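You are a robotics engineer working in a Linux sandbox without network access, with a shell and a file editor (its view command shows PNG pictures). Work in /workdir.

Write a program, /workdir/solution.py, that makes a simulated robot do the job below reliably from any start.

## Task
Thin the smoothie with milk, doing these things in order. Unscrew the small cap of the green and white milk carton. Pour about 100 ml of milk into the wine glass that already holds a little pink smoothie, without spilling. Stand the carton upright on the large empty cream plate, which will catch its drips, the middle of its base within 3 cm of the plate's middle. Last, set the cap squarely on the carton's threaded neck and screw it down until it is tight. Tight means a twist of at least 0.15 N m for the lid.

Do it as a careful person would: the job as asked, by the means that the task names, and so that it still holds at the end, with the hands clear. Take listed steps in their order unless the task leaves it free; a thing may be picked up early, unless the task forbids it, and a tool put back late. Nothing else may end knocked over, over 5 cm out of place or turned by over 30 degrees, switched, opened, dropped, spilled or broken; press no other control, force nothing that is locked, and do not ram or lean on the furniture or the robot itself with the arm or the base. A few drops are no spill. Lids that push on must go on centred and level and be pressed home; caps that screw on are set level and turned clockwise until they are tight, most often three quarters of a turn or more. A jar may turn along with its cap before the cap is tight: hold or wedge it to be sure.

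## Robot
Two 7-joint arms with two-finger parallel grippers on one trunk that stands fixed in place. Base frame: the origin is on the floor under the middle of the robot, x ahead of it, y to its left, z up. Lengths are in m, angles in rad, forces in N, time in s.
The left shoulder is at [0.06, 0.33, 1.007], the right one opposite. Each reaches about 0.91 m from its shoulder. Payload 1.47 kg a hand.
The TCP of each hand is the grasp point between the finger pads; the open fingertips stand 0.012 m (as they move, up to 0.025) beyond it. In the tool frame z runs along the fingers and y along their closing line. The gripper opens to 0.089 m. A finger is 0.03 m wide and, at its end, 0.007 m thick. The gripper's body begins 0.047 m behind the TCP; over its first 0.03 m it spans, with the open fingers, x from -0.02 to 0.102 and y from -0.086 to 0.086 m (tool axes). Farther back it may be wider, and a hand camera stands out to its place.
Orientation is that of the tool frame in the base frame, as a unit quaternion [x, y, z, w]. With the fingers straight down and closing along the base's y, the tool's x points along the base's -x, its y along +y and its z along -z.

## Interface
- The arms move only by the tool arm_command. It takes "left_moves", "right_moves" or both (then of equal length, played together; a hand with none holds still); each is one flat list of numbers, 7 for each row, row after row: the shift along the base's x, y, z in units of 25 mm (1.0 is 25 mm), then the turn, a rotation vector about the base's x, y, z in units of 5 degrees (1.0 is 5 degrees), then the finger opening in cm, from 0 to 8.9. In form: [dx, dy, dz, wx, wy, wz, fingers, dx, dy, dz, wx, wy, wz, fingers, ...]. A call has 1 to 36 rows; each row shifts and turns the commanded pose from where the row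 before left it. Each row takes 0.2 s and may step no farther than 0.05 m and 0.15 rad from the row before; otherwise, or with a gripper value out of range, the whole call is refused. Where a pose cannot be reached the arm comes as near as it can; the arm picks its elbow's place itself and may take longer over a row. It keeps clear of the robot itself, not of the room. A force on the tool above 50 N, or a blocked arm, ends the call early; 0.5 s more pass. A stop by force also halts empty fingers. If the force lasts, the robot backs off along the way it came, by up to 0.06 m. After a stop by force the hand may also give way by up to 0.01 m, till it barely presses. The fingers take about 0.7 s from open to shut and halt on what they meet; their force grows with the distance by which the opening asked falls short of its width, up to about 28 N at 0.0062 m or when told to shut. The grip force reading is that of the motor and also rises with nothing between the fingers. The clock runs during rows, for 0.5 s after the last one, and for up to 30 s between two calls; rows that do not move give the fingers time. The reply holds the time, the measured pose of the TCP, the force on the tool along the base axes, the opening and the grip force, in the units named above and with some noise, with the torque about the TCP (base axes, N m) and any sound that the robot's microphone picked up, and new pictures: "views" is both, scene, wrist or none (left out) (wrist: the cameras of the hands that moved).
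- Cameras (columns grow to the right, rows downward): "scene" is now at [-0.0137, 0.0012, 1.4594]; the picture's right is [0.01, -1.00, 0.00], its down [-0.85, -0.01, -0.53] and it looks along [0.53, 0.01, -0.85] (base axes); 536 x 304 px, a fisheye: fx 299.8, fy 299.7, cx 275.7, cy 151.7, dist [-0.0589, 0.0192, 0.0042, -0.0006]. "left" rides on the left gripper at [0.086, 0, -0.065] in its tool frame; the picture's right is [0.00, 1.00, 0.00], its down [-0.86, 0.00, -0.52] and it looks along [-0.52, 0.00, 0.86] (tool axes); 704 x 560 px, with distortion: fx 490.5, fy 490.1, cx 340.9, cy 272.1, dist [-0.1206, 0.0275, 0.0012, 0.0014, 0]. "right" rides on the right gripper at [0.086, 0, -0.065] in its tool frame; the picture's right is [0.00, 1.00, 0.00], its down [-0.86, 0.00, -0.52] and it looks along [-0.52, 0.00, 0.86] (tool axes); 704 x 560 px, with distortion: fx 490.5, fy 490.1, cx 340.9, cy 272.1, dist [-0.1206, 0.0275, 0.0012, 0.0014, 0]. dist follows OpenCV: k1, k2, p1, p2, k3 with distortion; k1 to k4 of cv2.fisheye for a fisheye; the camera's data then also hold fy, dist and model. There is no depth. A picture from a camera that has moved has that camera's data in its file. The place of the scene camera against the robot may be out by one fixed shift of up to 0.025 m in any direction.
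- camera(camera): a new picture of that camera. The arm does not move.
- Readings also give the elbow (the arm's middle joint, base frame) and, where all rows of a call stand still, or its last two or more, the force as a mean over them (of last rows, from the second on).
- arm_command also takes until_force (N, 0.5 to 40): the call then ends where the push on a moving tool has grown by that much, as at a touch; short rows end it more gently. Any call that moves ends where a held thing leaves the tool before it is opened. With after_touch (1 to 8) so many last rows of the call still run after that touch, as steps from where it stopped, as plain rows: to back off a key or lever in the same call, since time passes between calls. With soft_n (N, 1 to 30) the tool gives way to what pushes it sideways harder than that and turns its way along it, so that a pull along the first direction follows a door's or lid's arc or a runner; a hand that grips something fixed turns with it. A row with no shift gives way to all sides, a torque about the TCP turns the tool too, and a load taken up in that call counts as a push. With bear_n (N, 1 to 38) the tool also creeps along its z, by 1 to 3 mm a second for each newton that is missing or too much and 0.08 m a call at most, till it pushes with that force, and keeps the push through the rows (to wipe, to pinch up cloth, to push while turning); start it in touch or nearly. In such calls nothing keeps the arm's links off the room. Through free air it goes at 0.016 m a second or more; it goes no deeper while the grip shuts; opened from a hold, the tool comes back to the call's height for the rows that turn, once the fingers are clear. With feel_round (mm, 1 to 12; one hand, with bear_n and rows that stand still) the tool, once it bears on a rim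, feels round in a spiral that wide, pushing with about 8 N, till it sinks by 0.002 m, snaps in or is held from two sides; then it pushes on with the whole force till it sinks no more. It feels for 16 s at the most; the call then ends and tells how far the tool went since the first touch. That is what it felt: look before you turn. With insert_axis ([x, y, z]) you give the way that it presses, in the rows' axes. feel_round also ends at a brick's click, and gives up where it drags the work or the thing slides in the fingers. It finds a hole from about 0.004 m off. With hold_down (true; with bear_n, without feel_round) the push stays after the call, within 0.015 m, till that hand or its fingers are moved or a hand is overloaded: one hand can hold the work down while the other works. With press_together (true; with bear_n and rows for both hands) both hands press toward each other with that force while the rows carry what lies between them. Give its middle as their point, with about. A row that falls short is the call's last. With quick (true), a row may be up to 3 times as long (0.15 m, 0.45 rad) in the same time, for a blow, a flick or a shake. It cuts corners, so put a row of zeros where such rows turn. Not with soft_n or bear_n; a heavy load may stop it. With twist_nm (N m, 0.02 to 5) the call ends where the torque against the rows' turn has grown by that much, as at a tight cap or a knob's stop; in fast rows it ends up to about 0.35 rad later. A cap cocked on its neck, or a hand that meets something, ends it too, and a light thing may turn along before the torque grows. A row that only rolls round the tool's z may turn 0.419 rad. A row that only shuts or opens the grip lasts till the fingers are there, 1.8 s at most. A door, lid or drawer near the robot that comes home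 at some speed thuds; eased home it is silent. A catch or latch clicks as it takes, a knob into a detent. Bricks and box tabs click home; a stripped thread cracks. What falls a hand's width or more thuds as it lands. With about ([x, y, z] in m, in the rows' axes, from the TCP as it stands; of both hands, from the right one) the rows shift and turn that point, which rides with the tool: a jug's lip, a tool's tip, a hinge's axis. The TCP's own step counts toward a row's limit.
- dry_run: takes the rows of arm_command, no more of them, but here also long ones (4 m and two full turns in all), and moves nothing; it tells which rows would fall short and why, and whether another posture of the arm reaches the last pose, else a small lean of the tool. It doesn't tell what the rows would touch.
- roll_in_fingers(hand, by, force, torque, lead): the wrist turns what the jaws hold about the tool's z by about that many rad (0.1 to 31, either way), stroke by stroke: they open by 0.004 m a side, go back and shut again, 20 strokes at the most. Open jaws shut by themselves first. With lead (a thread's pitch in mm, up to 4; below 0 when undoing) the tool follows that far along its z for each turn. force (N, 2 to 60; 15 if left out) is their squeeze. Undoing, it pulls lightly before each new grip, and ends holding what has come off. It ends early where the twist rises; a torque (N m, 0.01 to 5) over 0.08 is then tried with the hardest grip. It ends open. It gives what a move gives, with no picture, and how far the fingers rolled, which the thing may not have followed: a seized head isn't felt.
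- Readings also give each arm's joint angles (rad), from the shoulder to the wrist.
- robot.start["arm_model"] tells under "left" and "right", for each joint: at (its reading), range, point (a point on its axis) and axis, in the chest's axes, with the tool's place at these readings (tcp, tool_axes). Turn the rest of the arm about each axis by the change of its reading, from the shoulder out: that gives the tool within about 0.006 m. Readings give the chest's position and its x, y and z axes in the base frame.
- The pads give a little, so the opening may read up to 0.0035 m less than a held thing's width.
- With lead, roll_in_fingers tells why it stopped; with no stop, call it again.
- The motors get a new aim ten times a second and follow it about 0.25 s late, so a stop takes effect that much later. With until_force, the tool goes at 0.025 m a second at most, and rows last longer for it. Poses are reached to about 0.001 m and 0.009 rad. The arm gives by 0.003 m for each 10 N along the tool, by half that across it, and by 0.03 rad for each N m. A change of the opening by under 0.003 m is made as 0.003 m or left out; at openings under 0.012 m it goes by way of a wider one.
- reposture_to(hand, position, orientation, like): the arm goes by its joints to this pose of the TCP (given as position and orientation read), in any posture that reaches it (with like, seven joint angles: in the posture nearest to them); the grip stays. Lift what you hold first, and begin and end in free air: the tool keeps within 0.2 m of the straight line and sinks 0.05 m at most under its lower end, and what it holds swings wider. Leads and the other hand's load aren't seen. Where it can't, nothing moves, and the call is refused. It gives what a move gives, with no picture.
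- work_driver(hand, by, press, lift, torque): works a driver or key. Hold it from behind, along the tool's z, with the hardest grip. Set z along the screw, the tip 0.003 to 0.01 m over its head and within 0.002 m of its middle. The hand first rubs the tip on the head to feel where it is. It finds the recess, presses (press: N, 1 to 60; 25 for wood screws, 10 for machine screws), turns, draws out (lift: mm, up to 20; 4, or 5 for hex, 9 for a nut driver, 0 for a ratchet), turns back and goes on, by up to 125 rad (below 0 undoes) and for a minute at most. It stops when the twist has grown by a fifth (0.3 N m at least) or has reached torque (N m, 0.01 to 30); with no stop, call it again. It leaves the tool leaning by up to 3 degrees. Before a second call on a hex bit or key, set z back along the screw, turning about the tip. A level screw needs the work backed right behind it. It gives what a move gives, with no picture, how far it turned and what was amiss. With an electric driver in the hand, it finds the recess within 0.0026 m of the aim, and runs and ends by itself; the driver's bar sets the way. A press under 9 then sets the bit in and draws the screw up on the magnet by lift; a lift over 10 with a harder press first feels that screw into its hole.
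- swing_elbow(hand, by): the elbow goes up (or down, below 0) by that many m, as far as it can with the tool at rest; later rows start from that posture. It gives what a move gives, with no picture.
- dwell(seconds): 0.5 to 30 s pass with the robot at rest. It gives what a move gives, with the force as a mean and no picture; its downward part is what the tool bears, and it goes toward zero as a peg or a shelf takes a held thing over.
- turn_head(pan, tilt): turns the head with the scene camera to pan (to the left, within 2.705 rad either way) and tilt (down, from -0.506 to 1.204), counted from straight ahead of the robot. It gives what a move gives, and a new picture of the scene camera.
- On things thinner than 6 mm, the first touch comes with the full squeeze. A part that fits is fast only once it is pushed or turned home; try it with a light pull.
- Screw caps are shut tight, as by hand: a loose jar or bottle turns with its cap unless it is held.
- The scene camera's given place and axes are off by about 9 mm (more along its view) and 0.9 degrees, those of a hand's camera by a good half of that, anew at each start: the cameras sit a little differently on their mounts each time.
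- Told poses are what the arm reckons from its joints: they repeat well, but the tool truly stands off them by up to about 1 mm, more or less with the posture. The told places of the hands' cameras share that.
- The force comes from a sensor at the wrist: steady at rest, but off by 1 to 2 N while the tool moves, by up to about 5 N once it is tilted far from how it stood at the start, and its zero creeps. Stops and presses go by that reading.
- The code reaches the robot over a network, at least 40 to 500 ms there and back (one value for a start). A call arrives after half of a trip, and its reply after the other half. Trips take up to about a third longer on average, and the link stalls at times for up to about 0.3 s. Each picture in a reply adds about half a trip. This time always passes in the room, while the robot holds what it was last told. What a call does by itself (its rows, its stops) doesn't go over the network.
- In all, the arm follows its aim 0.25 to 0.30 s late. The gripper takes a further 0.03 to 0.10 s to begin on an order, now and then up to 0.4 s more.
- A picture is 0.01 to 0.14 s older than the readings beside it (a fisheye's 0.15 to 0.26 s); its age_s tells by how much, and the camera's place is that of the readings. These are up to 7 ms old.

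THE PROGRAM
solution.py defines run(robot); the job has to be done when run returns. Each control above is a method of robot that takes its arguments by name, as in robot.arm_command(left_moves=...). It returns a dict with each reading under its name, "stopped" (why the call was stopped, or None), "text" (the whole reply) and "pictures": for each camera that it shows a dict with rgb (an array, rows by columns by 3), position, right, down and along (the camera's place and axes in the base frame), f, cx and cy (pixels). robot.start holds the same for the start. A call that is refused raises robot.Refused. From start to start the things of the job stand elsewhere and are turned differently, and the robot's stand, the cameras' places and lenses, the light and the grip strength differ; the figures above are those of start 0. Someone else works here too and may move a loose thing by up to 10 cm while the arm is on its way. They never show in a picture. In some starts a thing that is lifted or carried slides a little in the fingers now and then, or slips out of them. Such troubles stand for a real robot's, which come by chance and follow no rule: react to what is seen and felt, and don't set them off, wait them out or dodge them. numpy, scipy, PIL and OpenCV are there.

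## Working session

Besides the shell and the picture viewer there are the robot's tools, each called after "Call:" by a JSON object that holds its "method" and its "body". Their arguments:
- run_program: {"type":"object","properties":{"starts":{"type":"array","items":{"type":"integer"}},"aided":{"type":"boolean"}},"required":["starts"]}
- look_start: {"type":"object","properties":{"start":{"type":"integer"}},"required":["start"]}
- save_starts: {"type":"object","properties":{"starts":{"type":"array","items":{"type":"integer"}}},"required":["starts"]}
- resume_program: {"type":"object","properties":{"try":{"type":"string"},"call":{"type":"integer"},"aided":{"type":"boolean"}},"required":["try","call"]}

Start 0 reads:
time_s: 0.0
left_position: [0.3642, 0.144, 1.218]
left_orientation: [-0.003, 1.0, 0.0, -0.001]
left_ft_force: [0.0, 0.0, 0.0]
left_ft_torque: [0.0, 0.0, 0.0]
left_finger_gap: 0.0887
left_grasp_force: 0.1
left_joint angles: [0.894, -0.293, -0.257, 1.593, -0.075, 1.833, -2.508]
left_elbow: [0.0481, 0.3661, 1.3022]
right_position: [0.3688, -0.1304, 1.2428]
right_orientation: [0.0, 1.0, 0.0, -0.001]
right_ft_force: [0.0, 0.0, 0.0]
right_ft_torque: [0.0, 0.0, 0.0]
right_finger_gap: 0.0887
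right_grasp_force: 0.0
right_joint angles: [0.96, -0.209, -0.305, 1.435, -0.066, 1.908, -2.503]
right_elbow: [0.066, -0.349, 1.3042]
chest position: [-0.0, -0.0001, 1.0072]
chest axes: [[1.0, -0.0002, 0.0], [0.0002, 1.0, 0.0], [0.0, 0.0, 1.0]]
head pan, tilt: [0.014, 1.018]
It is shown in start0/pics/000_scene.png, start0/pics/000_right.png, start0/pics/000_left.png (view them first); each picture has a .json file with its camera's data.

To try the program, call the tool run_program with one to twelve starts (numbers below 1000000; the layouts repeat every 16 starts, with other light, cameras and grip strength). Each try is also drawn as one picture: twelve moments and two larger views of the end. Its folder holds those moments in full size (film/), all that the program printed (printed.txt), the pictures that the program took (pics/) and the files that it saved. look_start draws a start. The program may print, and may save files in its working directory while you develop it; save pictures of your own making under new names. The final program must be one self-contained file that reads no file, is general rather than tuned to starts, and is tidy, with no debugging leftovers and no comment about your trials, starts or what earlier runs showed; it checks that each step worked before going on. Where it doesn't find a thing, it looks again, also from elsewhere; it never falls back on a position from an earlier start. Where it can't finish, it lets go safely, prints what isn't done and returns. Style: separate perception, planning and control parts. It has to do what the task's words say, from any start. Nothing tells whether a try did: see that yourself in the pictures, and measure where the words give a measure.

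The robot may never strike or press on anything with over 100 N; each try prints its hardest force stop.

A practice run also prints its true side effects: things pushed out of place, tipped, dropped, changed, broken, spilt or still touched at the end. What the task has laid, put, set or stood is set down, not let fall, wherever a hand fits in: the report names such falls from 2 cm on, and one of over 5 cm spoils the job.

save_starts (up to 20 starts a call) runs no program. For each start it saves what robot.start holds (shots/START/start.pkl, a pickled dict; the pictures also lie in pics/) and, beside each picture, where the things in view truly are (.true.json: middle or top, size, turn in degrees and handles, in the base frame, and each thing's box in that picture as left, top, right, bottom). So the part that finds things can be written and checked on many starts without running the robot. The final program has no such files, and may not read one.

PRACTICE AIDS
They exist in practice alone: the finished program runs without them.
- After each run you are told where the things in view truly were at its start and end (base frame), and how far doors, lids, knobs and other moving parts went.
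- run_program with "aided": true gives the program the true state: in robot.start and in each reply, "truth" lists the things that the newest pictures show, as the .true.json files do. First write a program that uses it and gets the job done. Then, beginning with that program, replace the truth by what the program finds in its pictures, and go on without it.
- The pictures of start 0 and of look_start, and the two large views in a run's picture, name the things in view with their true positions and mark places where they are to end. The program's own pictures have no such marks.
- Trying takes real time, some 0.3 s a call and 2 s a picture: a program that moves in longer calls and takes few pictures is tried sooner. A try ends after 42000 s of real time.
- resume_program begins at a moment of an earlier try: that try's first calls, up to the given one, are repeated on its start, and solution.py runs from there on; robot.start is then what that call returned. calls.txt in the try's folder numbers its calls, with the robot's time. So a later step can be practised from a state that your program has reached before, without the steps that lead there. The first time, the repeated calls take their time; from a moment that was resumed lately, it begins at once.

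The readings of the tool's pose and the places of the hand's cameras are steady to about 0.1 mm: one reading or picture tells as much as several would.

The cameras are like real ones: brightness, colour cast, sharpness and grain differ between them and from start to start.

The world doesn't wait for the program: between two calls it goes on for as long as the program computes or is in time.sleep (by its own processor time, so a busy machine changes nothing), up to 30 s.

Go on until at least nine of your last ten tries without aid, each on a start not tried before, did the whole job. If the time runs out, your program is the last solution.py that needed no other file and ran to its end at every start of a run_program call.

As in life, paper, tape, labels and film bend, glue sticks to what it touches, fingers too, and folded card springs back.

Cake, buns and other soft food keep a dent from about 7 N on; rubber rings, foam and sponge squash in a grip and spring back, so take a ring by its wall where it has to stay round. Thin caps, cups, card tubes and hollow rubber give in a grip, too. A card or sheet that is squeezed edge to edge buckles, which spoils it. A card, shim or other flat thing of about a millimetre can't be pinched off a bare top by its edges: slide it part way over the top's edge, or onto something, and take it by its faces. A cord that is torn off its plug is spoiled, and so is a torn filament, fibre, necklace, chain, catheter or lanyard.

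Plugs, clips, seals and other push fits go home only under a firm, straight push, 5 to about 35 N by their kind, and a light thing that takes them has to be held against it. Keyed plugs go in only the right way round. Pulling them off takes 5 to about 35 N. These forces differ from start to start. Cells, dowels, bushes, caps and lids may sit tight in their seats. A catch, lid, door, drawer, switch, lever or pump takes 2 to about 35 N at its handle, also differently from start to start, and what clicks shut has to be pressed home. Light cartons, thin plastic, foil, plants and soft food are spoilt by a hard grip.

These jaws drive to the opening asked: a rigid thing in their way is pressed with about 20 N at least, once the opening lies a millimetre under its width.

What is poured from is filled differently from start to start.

```bash
cd /workdir; ls -laR . | head -50; cat start0/pics/*.json; nproc; free -g; python3 -c "import cv2, scipy, numpy; print(cv2.__version__, scipy.__version__, numpy.__version__)"; pip list 2>/dev/null
```

```text
.:
total 16
drwxr-xr-x  4 agent agent 4096 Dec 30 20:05 .
drwxr-xr-x 22 root  root  4096 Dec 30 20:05 ..
drwxr-xr-x  2 agent agent 4096 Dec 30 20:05 pics
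drwxr-xr-x  3 agent agent 4096 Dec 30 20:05 start0

./pics:
total 8
drwxr-xr-x 2 agent agent 4096 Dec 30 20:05 .
drwxr-xr-x 4 agent agent 4096 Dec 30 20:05 ..

./start0:
total 12
drwxr-xr-x 3 agent agent 4096 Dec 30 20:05 .
drwxr-xr-x 4 agent agent 4096 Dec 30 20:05 ..
drwxr-xr-x 2 agent agent 4096 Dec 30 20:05 pics

./start0/pics:
total 1248
drwxr-xr-x 2 agent agent   4096 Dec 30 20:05 .
drwxr-xr-x 3 agent agent   4096 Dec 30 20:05 ..
-rw-r--r-- 1 agent agent    271 Jan  1  1970 000_left.json
-rw-r--r-- 1 agent agent 495047 Jan  1  1970 000_left.png
-rw-r--r-- 1 agent agent    274 Jan  1  1970 000_right.json
-rw-r--r-- 1 agent agent 529445 Jan  1  1970 000_right.png
-rw-r--r-- 1 agent agent    271 Jan  1  1970 000_scene.json
-rw-r--r-- 1 agent agent 226761 Jan  1  1970 000_scene.png
{"position": [0.2781, 0.1427, 1.2823], "right": [-0.0054, 1.0, 0.0023], "down": [0.857, 0.0034, 0.5153], "along": [0.5153, 0.0048, -0.857], "f": 490.5, "cx": 340.9, "cy": 272.1, "fy": 490.1, "dist": [-0.1206, 0.0275, 0.0012, 0.0014, 0], "model": "radial", "age_s": 0.089}{"position": [0.2823, -0.1298, 1.3074], "right": [-0.0013, 1.0, 0.0006], "down": [0.8568, 0.0007, 0.5156], "along": [0.5156, 0.0012, -0.8568], "f": 490.5, "cx": 340.9, "cy": 272.1, "fy": 490.1, "dist": [-0.1206, 0.0275, 0.0012, 0.0014, 0], "model": "radial", "age_s": 0.069}{"position": [-0.0137, 0.0012, 1.4594], "right": [0.0141, -0.9999, 0.0], "down": [-0.851, -0.012, -0.5251], "along": [0.525, 0.0074, -0.8511], "f": 299.8, "cx": 275.7, "cy": 151.7, "fy": 299.7, "dist": [-0.0589, 0.0192, 0.0042, -0.0006], "model": "fisheye", "age_s": 0.2}2
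               total        used        free      shared  buff/cache   available
Mem:               3           0           3           0           0           3
Swap:              0           0           0
4.12.0 1.16.1 2.3.5
```

View /workdir/start0/pics/000_scene.png

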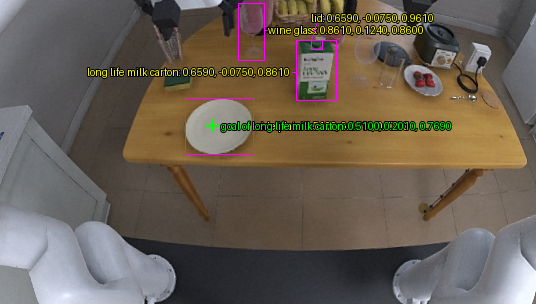

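View /workdir/start0/pics/000_right.png

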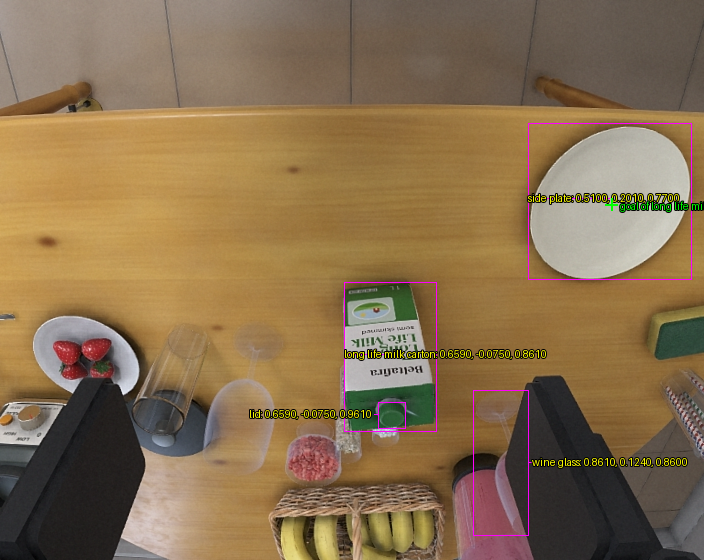

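View /workdir/start0/pics/000_left.png

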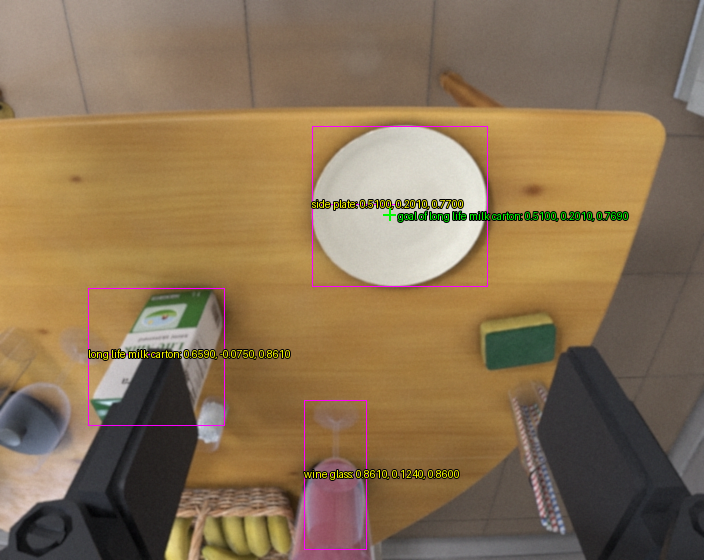

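Call:
{"method": "save_starts", "body": {"starts": [0,1,2,3,4,5,6,7,8,9,10,11,12,13,14,15]}}

```text
shots/0: start.pkl, pics/000_scene.true.json, pics/000_right.true.json, pics/000_left.true.json
shots/1: start.pkl, pics/000_scene.true.json, pics/000_right.true.json, pics/000_left.true.json
shots/2: start.pkl, pics/000_scene.true.json, pics/000_right.true.json, pics/000_left.true.json
shots/3: start.pkl, pics/000_scene.true.json, pics/000_right.true.json, pics/000_left.true.json
shots/4: start.pkl, pics/000_scene.true.json, pics/000_right.true.json, pics/000_left.true.json
shots/5: start.pkl, pics/000_scene.true.json, pics/000_right.true.json, pics/000_left.true.json
shots/6: start.pkl, pics/000_scene.true.json, pics/000_right.true.json, pics/000_left.true.json
shots/7: start.pkl, pics/000_scene.true.json, pics/000_right.true.json, pics/000_left.true.json
shots/8: start.pkl, pics/000_scene.true.json, pics/000_right.true.json, pics/000_left.true.json
shots/9: start.pkl, pics/000_scene.true.json, pics/000_right.true.json, pics/000_left.true.json
shots/10: start.pkl, pics/000_scene.true.json, pics/000_right.true.json, pics/000_left.true.json
shots/11: start.pkl, pics/000_scene.true.json, pics/000_right.true.json, pics/000_left.true.json
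shots/12: start.pkl, pics/000_scene.true.json, pics/000_right.true.json, pics/000_left.true.json
shots/13: start.pkl, pics/000_scene.true.json, pics/000_right.true.json, pics/000_left.true.json
shots/14: start.pkl, pics/000_scene.true.json, pics/000_right.true.json, pics/000_left.true.json
shots/15: start.pkl, pics/000_scene.true.json, pics/000_right.true.json, pics/000_left.true.json
```

```bash
cd /workdir; ls shots/0 shots/0/pics; cat shots/0/pics/*.true.json; python3 -c "
import pickle
d=pickle.load(open('shots/0/start.pkl','rb'))
for k,v in d.items():
    if k=='pictures':
        for c,p in v.items(): print(c,{a:(b if a!='rgb' else b.shape) for a,b in p.items()})
    else: print(k,':',v)
"
```

```text
shots/0:
pics
start.pkl

shots/0/pics:
000_left.json
000_left.png
000_left.true.json
000_right.json
000_right.png
000_right.true.json
000_scene.json
000_scene.png
000_scene.true.json
{"time_s": 0.0, "things": [{"name": "long life milk carton", "centre": [0.659, -0.075, 0.861], "size": [0.09, 0.061, 0.203], "yaw": 97.0, "tilt": 0, "foot_top_z": [0.76, 0.963], "box": [88, 288, 224, 425]}, {"name": "wine glass", "centre": [0.861, 0.124, 0.86], "size": [0.077, 0.077, 0.2], "yaw": 54.0, "tilt": 0, "foot_top_z": [0.76, 0.959], "box": [304, 400, 366, 549]}, {"name": "side plate", "centre": [0.51, 0.201, 0.77], "size": [0.2, 0.197, 0.02], "yaw": -116.0, "tilt": 0, "foot_top_z": [0.76, 0.78], "box": [312, 126, 487, 286]}, {"name": "lid", "centre": [0.659, -0.075, 0.961], "size": [0.027, 0.027, 0.011], "yaw": 97.0, "tilt": 0, "foot_top_z": [0.955, 0.966]}]}{"time_s": 0.0, "things": [{"name": "long life milk carton", "centre": [0.659, -0.075, 0.861], "size": [0.09, 0.061, 0.203], "yaw": 97.0, "tilt": 0, "foot_top_z": [0.76, 0.963], "box": [344, 282, 436, 431]}, {"name": "wine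 glass", "centre": [0.861, 0.124, 0.86], "size": [0.077, 0.077, 0.2], "yaw": 54.0, "tilt": 0, "foot_top_z": [0.76, 0.959], "box": [473, 390, 528, 535]}, {"name": "side plate", "centre": [0.51, 0.201, 0.77], "size": [0.2, 0.197, 0.02], "yaw": -116.0, "tilt": 0, "foot_top_z": [0.76, 0.78], "box": [528, 123, 691, 279]}, {"name": "lid", "centre": [0.659, -0.075, 0.961], "size": [0.027, 0.027, 0.011], "yaw": 97.0, "tilt": 0, "foot_top_z": [0.955, 0.966], "box": [378, 402, 405, 428]}]}{"time_s": 0.0, "things": [{"name": "long life milk carton", "centre": [0.659, -0.075, 0.861], "size": [0.09, 0.061, 0.203], "yaw": 97.0, "tilt": 0, "foot_top_z": [0.76, 0.963], "box": [296, 40, 336, 100]}, {"name": "wine glass", "centre": [0.861, 0.124, 0.86], "size": [0.077, 0.077, 0.2], "yaw": 54.0, "tilt": 0, "foot_top_z": [0.76, 0.959], "box": [238, 3, 264, 60]}, {"name": "side plate", "centre": [0.51, 0.201, 0.77], "size": [0.2, 0.197, 0.02], "yaw": -116.0, "tilt": 0, "foot_top_z": [0.76, 0.78], "box": [185, 98, 253, 154]}, {"name": "lid", "centre": [0.659, -0.075, 0.961], "size": [0.027, 0.027, 0.011], "yaw": 97.0, "tilt": 0, "foot_top_z": [0.955, 0.966], "box": [311, 40, 322, 49]}]}stopped : None
text : time_s: 0.0
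left_position: [0.3642, 0.144, 1.218]
left_orientation: [-0.003, 1.0, 0.0, -0.001]
left_ft_force: [0.0, 0.0, 0.0]
left_ft_torque: [0.0, 0.0, 0.0]
left_finger_gap: 0.0887
left_grasp_force: 0.1
left_joint angles: [0.894, -0.293, -0.257, 1.593, -0.075, 1.833, -2.508]
left_elbow: [0.0481, 0.3661, 1.3022]
right_position: [0.3688, -0.1304, 1.2428]
right_orientation: [0.0, 1.0, 0.0, -0.001]
right_ft_force: [0.0, 0.0, 0.0]
right_ft_torque: [0.0, 0.0, 0.0]
right_finger_gap: 0.0887
right_grasp_force: 0.0
right_joint angles: [0.96, -0.209, -0.305, 1.435, -0.066, 1.908, -2.503]
right_elbow: [0.066, -0.349, 1.3042]
chest position: [-0.0, -0.0001, 1.0072]
chest axes: [[1.0, -0.0002, 0.0], [0.0002, 1.0, 0.0], [0.0, 0.0, 1.0]]
head pan, tilt: [0.014, 1.018]
time_s : 0.0
left_position : [0.3642, 0.144, 1.218]
left_orientation : [-0.003, 1.0, 0.0, -0.001]
left_ft_force : [0.0, 0.0, 0.0]
left_ft_torque : [0.0, 0.0, 0.0]
left_finger_gap : 0.0887
left_grasp_force : 0.1
left_joint angles : [0.894, -0.293, -0.257, 1.593, -0.075, 1.833, -2.508]
left_elbow : [0.0481, 0.3661, 1.3022]
right_position : [0.3688, -0.1304, 1.2428]
right_orientation : [0.0, 1.0, 0.0, -0.001]
right_ft_force : [0.0, 0.0, 0.0]
right_ft_torque : [0.0, 0.0, 0.0]
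right_finger_gap : 0.0887
right_grasp_force : 0.0
right_joint angles : [0.96, -0.209, -0.305, 1.435, -0.066, 1.908, -2.503]
right_elbow : [0.066, -0.349, 1.3042]
chest position : [-0.0, -0.0001, 1.0072]
chest axes : [[1.0, -0.0002, 0.0], [0.0002, 1.0, 0.0], [0.0, 0.0, 1.0]]
head pan, tilt : [0.014, 1.018]
scene {'position': array([-1.3700e-02,  1.2000e-03,  1.4594e+00]), 'right': array([ 0.0141, -0.9999,  0.    ]), 'down': array([-0.851 , -0.012 , -0.5251]), 'along': array([ 0.525 ,  0.0074, -0.8511]), 'f': 299.8, 'cx': 275.7, 'cy': 151.7, 'fy': 299.7, 'dist': array([-0.0589,  0.0192,  0.0042, -0.0006]), 'model': 'fisheye', 'age_s': 0.2, 'rgb': (304, 536, 3)}
right {'position': array([ 0.2823, -0.1298,  1.3074]), 'right': array([-1.3e-03,  1.0e+00,  6.0e-04]), 'down': array([8.568e-01, 7.000e-04, 5.156e-01]), 'along': array([ 0.5156,  0.0012, -0.8568]), 'f': 490.5, 'cx': 340.9, 'cy': 272.1, 'fy': 490.1, 'dist': array([-0.1206,  0.0275,  0.0012,  0.0014,  0.    ]), 'model': 'radial', 'age_s': 0.069, 'rgb': (560, 704, 3)}
left {'position': array([0.2781, 0.1427, 1.2823]), 'right': array([-0.0054,  1.    ,  0.0023]), 'down': array([0.857 , 0.0034, 0.5153]), 'along': array([ 0.5153,  0.0048, -0.857 ]), 'f': 490.5, 'cx': 340.9, 'cy': 272.1, 'fy': 490.1, 'dist': array([-0.1206,  0.0275,  0.0012,  0.0014,  0.    ]), 'model': 'radial', 'age_s': 0.089, 'rgb': (560, 704, 3)}
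arm_model : {'left': {'at': [0.89291, -0.29269, -0.25604, 1.59314, -0.07522, 1.83312, -2.50856], 'range': [[-3.05433, 3.05433], [-2.02458, 2.05949], [-3.05433, 3.05433], [-0.05236, 3.15905], [-3.05433, 3.05433], [-1.65806, 3.10669], [-3.05433, 3.05433]], 'point': [[0.06, 0.33, 0.0], [0.06, 0.33, 0.0], [0.007, 0.3958, 0.2805], [0.0479, 0.3663, 0.2952], [0.303, 0.1883, 0.4581], [0.303, 0.1883, 0.4581], [0.3644, 0.1438, 0.3609]], 'axis': [[0.0, 0.0, -1.0], [0.7789, 0.6271, 0.0], [0.1809, -0.2247, -0.9575], [0.6015, 0.7955, -0.0731], [-0.782, 0.5676, -0.2576], [0.5875, 0.8092, -0.0004], [0.0017, -0.0008, 1.0]], 'slides': [False, False, False, False, False, False, False], 'tcp': [0.3641, 0.1439, 0.2111], 'tool_axes': [[-1.0, -0.0051, 0.0017], [-0.0051, 1.0, 0.0008], [-0.0017, 0.0008, -1.0]]}, 'right': {'at': [0.9608, -0.20961, -0.30631, 1.43449, -0.0665, 1.90799, -2.5035], 'range': [[-3.05433, 3.05433], [-2.02458, 2.05949], [-3.05433, 3.05433], [-0.05236, 3.15905], [-3.05433, 3.05433], [-1.65806, 3.10669], [-3.05433, 3.05433]], 'point': [[0.06, -0.33, 0.0], [0.06, -0.33, 0.0], [0.0251, -0.38, 0.2866], [0.0661, -0.3489, 0.297], [0.3083, -0.1754, 0.4828], [0.3083, -0.1754, 0.4828], [0.3692, -0.1302, 0.3857]], 'axis': [[0.0, 0.0, 1.0], [-0.8196, 0.5729, 0.0], [-0.1192, -0.1706, 0.9781], [-0.6125, 0.7879, 0.0627], [0.758, 0.563, 0.3294], [-0.5963, 0.8028, 0.0], [-0.0012, -0.0008, -1.0]], 'slides': [False, False, False, False, False, False, False], 'tcp': [0.369, -0.1303, 0.2359], 'tool_axes': [[-1.0, -0.0008, 0.0012], [-0.0008, 1.0, -0.0008], [-0.0012, -0.0008, -1.0]]}}
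```

```bash
cd /workdir; python3 -c "
import json,glob,pickle
for s in range(16):
    T={}
    for f in glob.glob(f'shots/{s}/pics/*.true.json'):
        for t in json.load(open(f))['things']: T[t['name']]=t
    d=pickle.load(open(f'shots/{s}/start.pkl','rb'))
    print(s,d['left_position'],d['right_position'],d['chest position'],d['head pan, tilt'],d['pictures']['scene']['position'])
    for n,t in sorted(T.items()): print('   ',n,t['centre'],t['size'],t['yaw'],t['foot_top_z'])
"
mkdir -p v; python3 -c "
from PIL import Image
for k in range(2):
    W=Image.new('RGB',(536*3,304*3))
    for i in range(8):
        W.paste(Image.open(f'shots/{k*8+i}/pics/000_scene.png'),((i%3)*536,(i//3)*304))
    W.save(f'v/scenes{k}.png')
"
```

```text
0 [0.3642, 0.144, 1.218] [0.3688, -0.1304, 1.2428] [-0.0, -0.0001, 1.0072] [0.014, 1.018] [-1.3700e-02  1.2000e-03  1.4594e+00]
    lid [0.659, -0.075, 0.961] [0.027, 0.027, 0.011] 97.0 [0.955, 0.966]
    long life milk carton [0.659, -0.075, 0.861] [0.09, 0.061, 0.203] 97.0 [0.76, 0.963]
    side plate [0.51, 0.201, 0.77] [0.2, 0.197, 0.02] -116.0 [0.76, 0.78]
    wine glass [0.861, 0.124, 0.86] [0.077, 0.077, 0.2] 54.0 [0.76, 0.959]
1 [0.3042, 0.1021, 1.2792] [0.3308, -0.2098, 1.206] [0.0, -0.0001, 1.007] [0.026, 0.846] [1.3000e-03 2.7000e-03 1.4758e+00]
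    lid [0.518, -0.283, 0.961] [0.027, 0.027, 0.011] 137.0 [0.955, 0.966]
    long life milk carton [0.518, -0.283, 0.861] [0.09, 0.061, 0.203] 137.0 [0.76, 0.963]
    side plate [0.459, 0.347, 0.77] [0.2, 0.197, 0.02] 8.0 [0.76, 0.78]
    wine glass [0.813, 0.037, 0.86] [0.077, 0.077, 0.2] 27.0 [0.76, 0.959]
2 [0.3051, 0.0977, 1.2972] [0.3547, -0.166, 1.2244] [0.0, -0.0, 1.007] [0.428, 0.838] [-0.0073  0.0432  1.4767]
    lid [0.409, -0.088, 0.961] [0.027, 0.027, 0.011] -164.0 [0.955, 0.966]
    long life milk carton [0.409, -0.088, 0.861] [0.09, 0.061, 0.203] -164.0 [0.76, 0.963]
    side plate [0.387, 0.136, 0.77] [0.2, 0.197, 0.02] -100.0 [0.76, 0.78]
    wine glass [0.78, 0.011, 0.86] [0.077, 0.077, 0.2] -101.0 [0.76, 0.959]
3 [0.3198, 0.0219, 1.1704] [0.2901, -0.2628, 1.2821] [0.0001, -0.0001, 1.0068] [0.175, 0.593] [0.0161 0.0209 1.5044]
    lid [0.48, -0.292, 0.961] [0.027, 0.027, 0.011] 31.0 [0.955, 0.966]
    long life milk carton [0.48, -0.292, 0.861] [0.09, 0.061, 0.203] 31.0 [0.76, 0.963]
    side plate [0.424, 0.205, 0.77] [0.2, 0.197, 0.02] -77.0 [0.76, 0.78]
    wine glass [0.584, -0.141, 0.86] [0.077, 0.077, 0.2] -75.0 [0.76, 0.959]
4 [0.3675, 0.1347, 1.2513] [0.3578, -0.1579, 1.1974] [-0.0001, 0.0003, 1.0071] [0.559, 0.794] [-0.0108  0.0569  1.4815]
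    lid [0.585, -0.069, 0.961] [0.027, 0.027, 0.011] 151.0 [0.955, 0.966]
    long life milk carton [0.585, -0.069, 0.861] [0.09, 0.061, 0.203] 151.0 [0.76, 0.963]
    side plate [0.528, 0.343, 0.77] [0.2, 0.197, 0.02] 88.0 [0.76, 0.78]
    wine glass [0.71, -0.006, 0.86] [0.077, 0.077, 0.2] -135.0 [0.76, 0.959]
5 [0.3183, 0.0375, 1.1697] [0.3477, -0.3962, 1.2749] [-0.0, -0.0, 1.007] [-0.557, 1.201] [-0.043  -0.0369  1.4449]
    lid [0.433, -0.31, 0.961] [0.027, 0.027, 0.011] 81.0 [0.955, 0.966]
    long life milk carton [0.433, -0.31, 0.861] [0.09, 0.061, 0.203] 81.0 [0.76, 0.963]
    side plate [0.499, 0.056, 0.77] [0.2, 0.197, 0.02] -49.0 [0.76, 0.78]
    wine glass [0.771, -0.079, 0.86] [0.077, 0.077, 0.2] -161.0 [0.76, 0.959]
6 [0.3082, 0.0895, 1.2697] [0.3408, -0.1925, 1.2168] [0.0, 0.0, 1.0068] [-0.129, 0.846] [ 6.0000e-04 -1.3200e-02  1.4758e+00]
    lid [0.603, -0.206, 0.961] [0.027, 0.027, 0.011] 178.0 [0.955, 0.966]
    long life milk carton [0.603, -0.206, 0.861] [0.09, 0.061, 0.203] 178.0 [0.76, 0.963]
    side plate [0.52, 0.177, 0.77] [0.2, 0.197, 0.02] 116.0 [0.76, 0.78]
    wine glass [0.793, 0.138, 0.86] [0.077, 0.077, 0.2] 0.0 [0.76, 0.959]
7 [0.373, 0.1196, 1.237] [0.2619, -0.1838, 1.2994] [-0.0, 0.0, 1.0071] [-0.363, 0.956] [-0.014  -0.0334  1.4651]
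    lid [0.481, -0.241, 0.961] [0.027, 0.027, 0.011] -74.0 [0.955, 0.966]
    long life milk carton [0.481, -0.241, 0.861] [0.09, 0.061, 0.203] -74.0 [0.76, 0.963]
    side plate [0.508, 0.267, 0.77] [0.2, 0.197, 0.02] 166.0 [0.76, 0.78]
    wine glass [0.811, 0.104, 0.86] [0.077, 0.077, 0.2] -124.0 [0.76, 0.959]
8 [0.3788, 0.0989, 1.2327] [0.3463, -0.1811, 1.2075] [0.0001, 0.0, 1.0069] [-0.321, 0.789] [ 3.0000e-04 -3.3900e-02  1.4818e+00]
    lid [0.411, -0.163, 0.961] [0.027, 0.027, 0.011] 128.0 [0.955, 0.966]
    long life milk carton [0.411, -0.163, 0.861] [0.09, 0.061, 0.203] 128.0 [0.76, 0.963]
    side plate [0.481, 0.088, 0.77] [0.2, 0.197, 0.02] 90.0 [0.76, 0.78]
    wine glass [0.77, 0.199, 0.86] [0.077, 0.077, 0.2] -86.0 [0.76, 0.959]
9 [0.386, 0.0642, 1.2148] [0.3236, -0.2201, 1.2874] [0.0001, 0.0, 1.0071] [-0.089, 0.846] [ 1.0000e-03 -9.2000e-03  1.4758e+00]
    lid [0.45, -0.225, 0.961] [0.027, 0.027, 0.011] 50.0 [0.955, 0.966]
    long life milk carton [0.45, -0.225, 0.861] [0.09, 0.061, 0.203] 50.0 [0.76, 0.963]
    side plate [0.472, 0.24, 0.77] [0.2, 0.197, 0.02] -98.0 [0.76, 0.78]
    wine glass [0.656, 0.091, 0.86] [0.077, 0.077, 0.2] -152.0 [0.76, 0.959]
10 [0.2869, 0.1428, 1.2786] [0.3561, -0.1636, 1.2556] [-0.0002, 0.0, 1.0068] [0.04, 0.805] [0.0045 0.0042 1.4804]
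    lid [0.551, -0.115, 0.961] [0.027, 0.027, 0.011] 148.0 [0.955, 0.966]
    long life milk carton [0.551, -0.115, 0.861] [0.09, 0.061, 0.203] 148.0 [0.76, 0.963]
    side plate [0.428, 0.224, 0.77] [0.2, 0.197, 0.02] -168.0 [0.76, 0.78]
    wine glass [0.762, 0.178, 0.86] [0.077, 0.077, 0.2] -61.0 [0.76, 0.959]
11 [0.3402, 0.1931, 1.2597] [0.3167, -0.0503, 1.2509] [-0.0002, -0.0, 1.007] [-0.157, 0.887] [-0.0031 -0.0158  1.4718]
    lid [0.526, 0.074, 0.961] [0.027, 0.027, 0.011] -56.0 [0.955, 0.966]
    long life milk carton [0.526, 0.074, 0.861] [0.09, 0.061, 0.203] -56.0 [0.76, 0.963]
    side plate [0.488, 0.257, 0.77] [0.2, 0.197, 0.02] -100.0 [0.76, 0.78]
    wine glass [0.648, 0.056, 0.86] [0.077, 0.077, 0.2] -8.0 [0.76, 0.959]
12 [0.3704, 0.126, 1.2441] [0.3376, -0.1986, 1.2287] [-0.0001, 0.0001, 1.007] [-0.075, 0.686] [ 0.0124 -0.0087  1.4935]
    lid [0.339, -0.134, 0.961] [0.027, 0.027, 0.011] 76.0 [0.955, 0.966]
    long life milk carton [0.339, -0.134, 0.861] [0.09, 0.061, 0.203] 76.0 [0.76, 0.963]
    side plate [0.465, 0.085, 0.77] [0.2, 0.197, 0.02] -11.0 [0.76, 0.78]
    wine glass [0.737, 0.078, 0.86] [0.077, 0.077, 0.2] 15.0 [0.76, 0.959]
13 [0.3875, 0.0572, 1.2087] [0.3442, -0.1865, 1.2717] [0.0001, -0.0001, 1.007] [-0.016, 0.625] [ 0.0162 -0.0019  1.5005]
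    lid [0.554, -0.149, 0.961] [0.027, 0.027, 0.011] 82.0 [0.955, 0.966]
    long life milk carton [0.554, -0.149, 0.861] [0.09, 0.061, 0.203] 82.0 [0.76, 0.963]
    side plate [0.508, 0.057, 0.77] [0.2, 0.197, 0.02] 144.0 [0.76, 0.78]
    wine glass [0.755, -0.072, 0.86] [0.077, 0.077, 0.2] -116.0 [0.76, 0.959]
14 [0.3911, 0.0156, 1.171] [0.309, -0.2404, 1.2752] [-0.0001, 0.0, 1.007] [0.031, 0.92] [-0.0048  0.0031  1.4684]
    lid [0.447, -0.312, 0.961] [0.027, 0.027, 0.011] -163.0 [0.955, 0.966]
    long life milk carton [0.447, -0.312, 0.861] [0.09, 0.061, 0.203] -163.0 [0.76, 0.963]
    side plate [0.515, 0.014, 0.77] [0.2, 0.197, 0.02] -67.0 [0.76, 0.78]
    wine glass [0.77, 0.1, 0.86] [0.077, 0.077, 0.2] -23.0 [0.76, 0.959]
15 [0.3923, 0.0029, 1.1699] [0.2999, -0.2522, 1.2534] [0.0, 0.0, 1.0069] [-0.164, 0.62] [ 0.015  -0.0193  1.5011]
    lid [0.568, -0.404, 0.961] [0.027, 0.027, 0.011] 84.0 [0.955, 0.966]
    long life milk carton [0.568, -0.404, 0.861] [0.09, 0.061, 0.203] 84.0 [0.76, 0.963]
    side plate [0.487, 0.013, 0.77] [0.2, 0.197, 0.02] 114.0 [0.76, 0.78]
    wine glass [0.784, 0.063, 0.86] [0.077, 0.077, 0.2] 169.0 [0.76, 0.959]
```

View /workdir/v/scenes0.png

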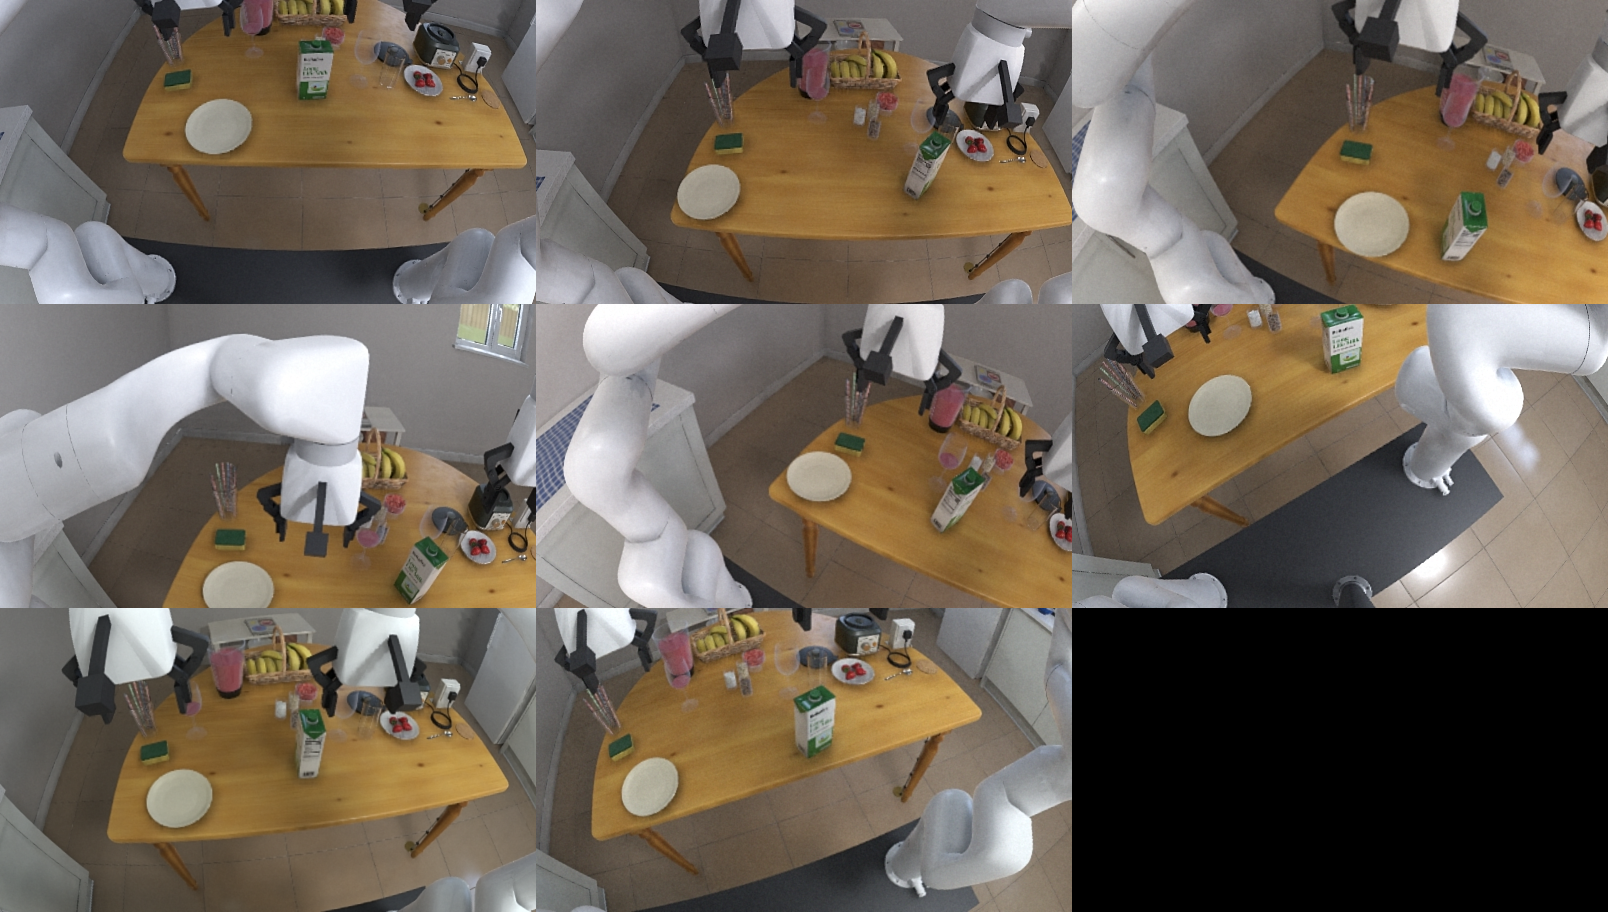

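View /workdir/v/scenes1.png

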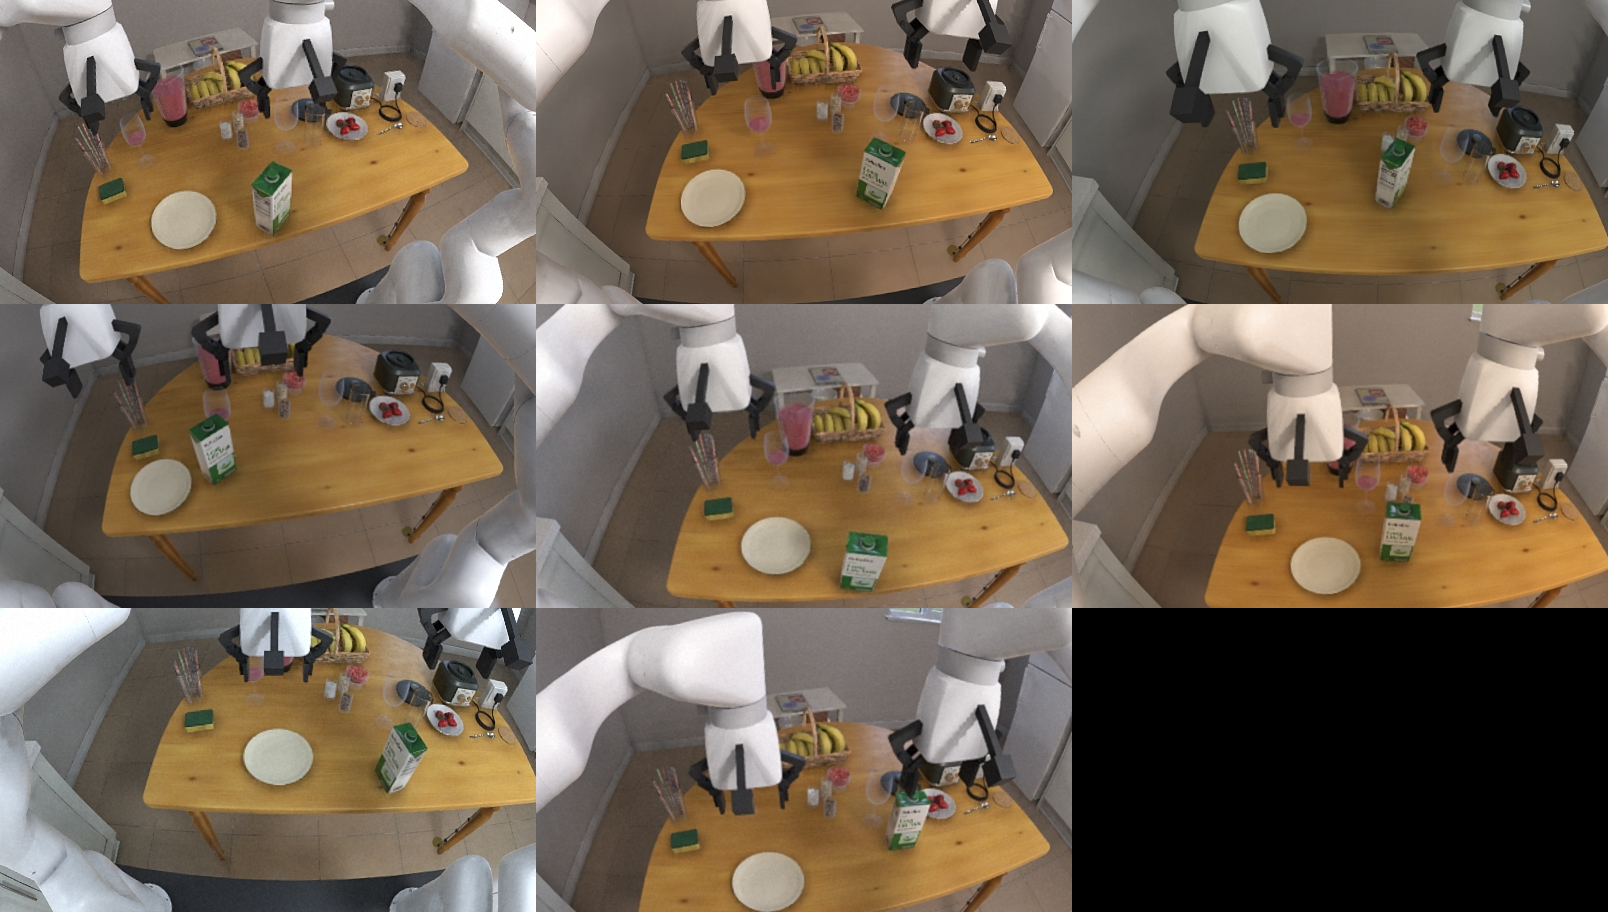

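```bash
cd /workdir; python3 -c "
from PIL import Image
for k in range(2):
    W=Image.new('RGB',(704*2,560*2))
    for i,s in enumerate([[3,9],[4,11]][k]):
        W.paste(Image.open(f'shots/{s}/pics/000_right.png'),(0,i*560))
        W.paste(Image.open(f'shots/{s}/pics/000_left.png'),(704,i*560))
    W.save(f'v/hands{k}.png')
"
```

```text
(no output)
```

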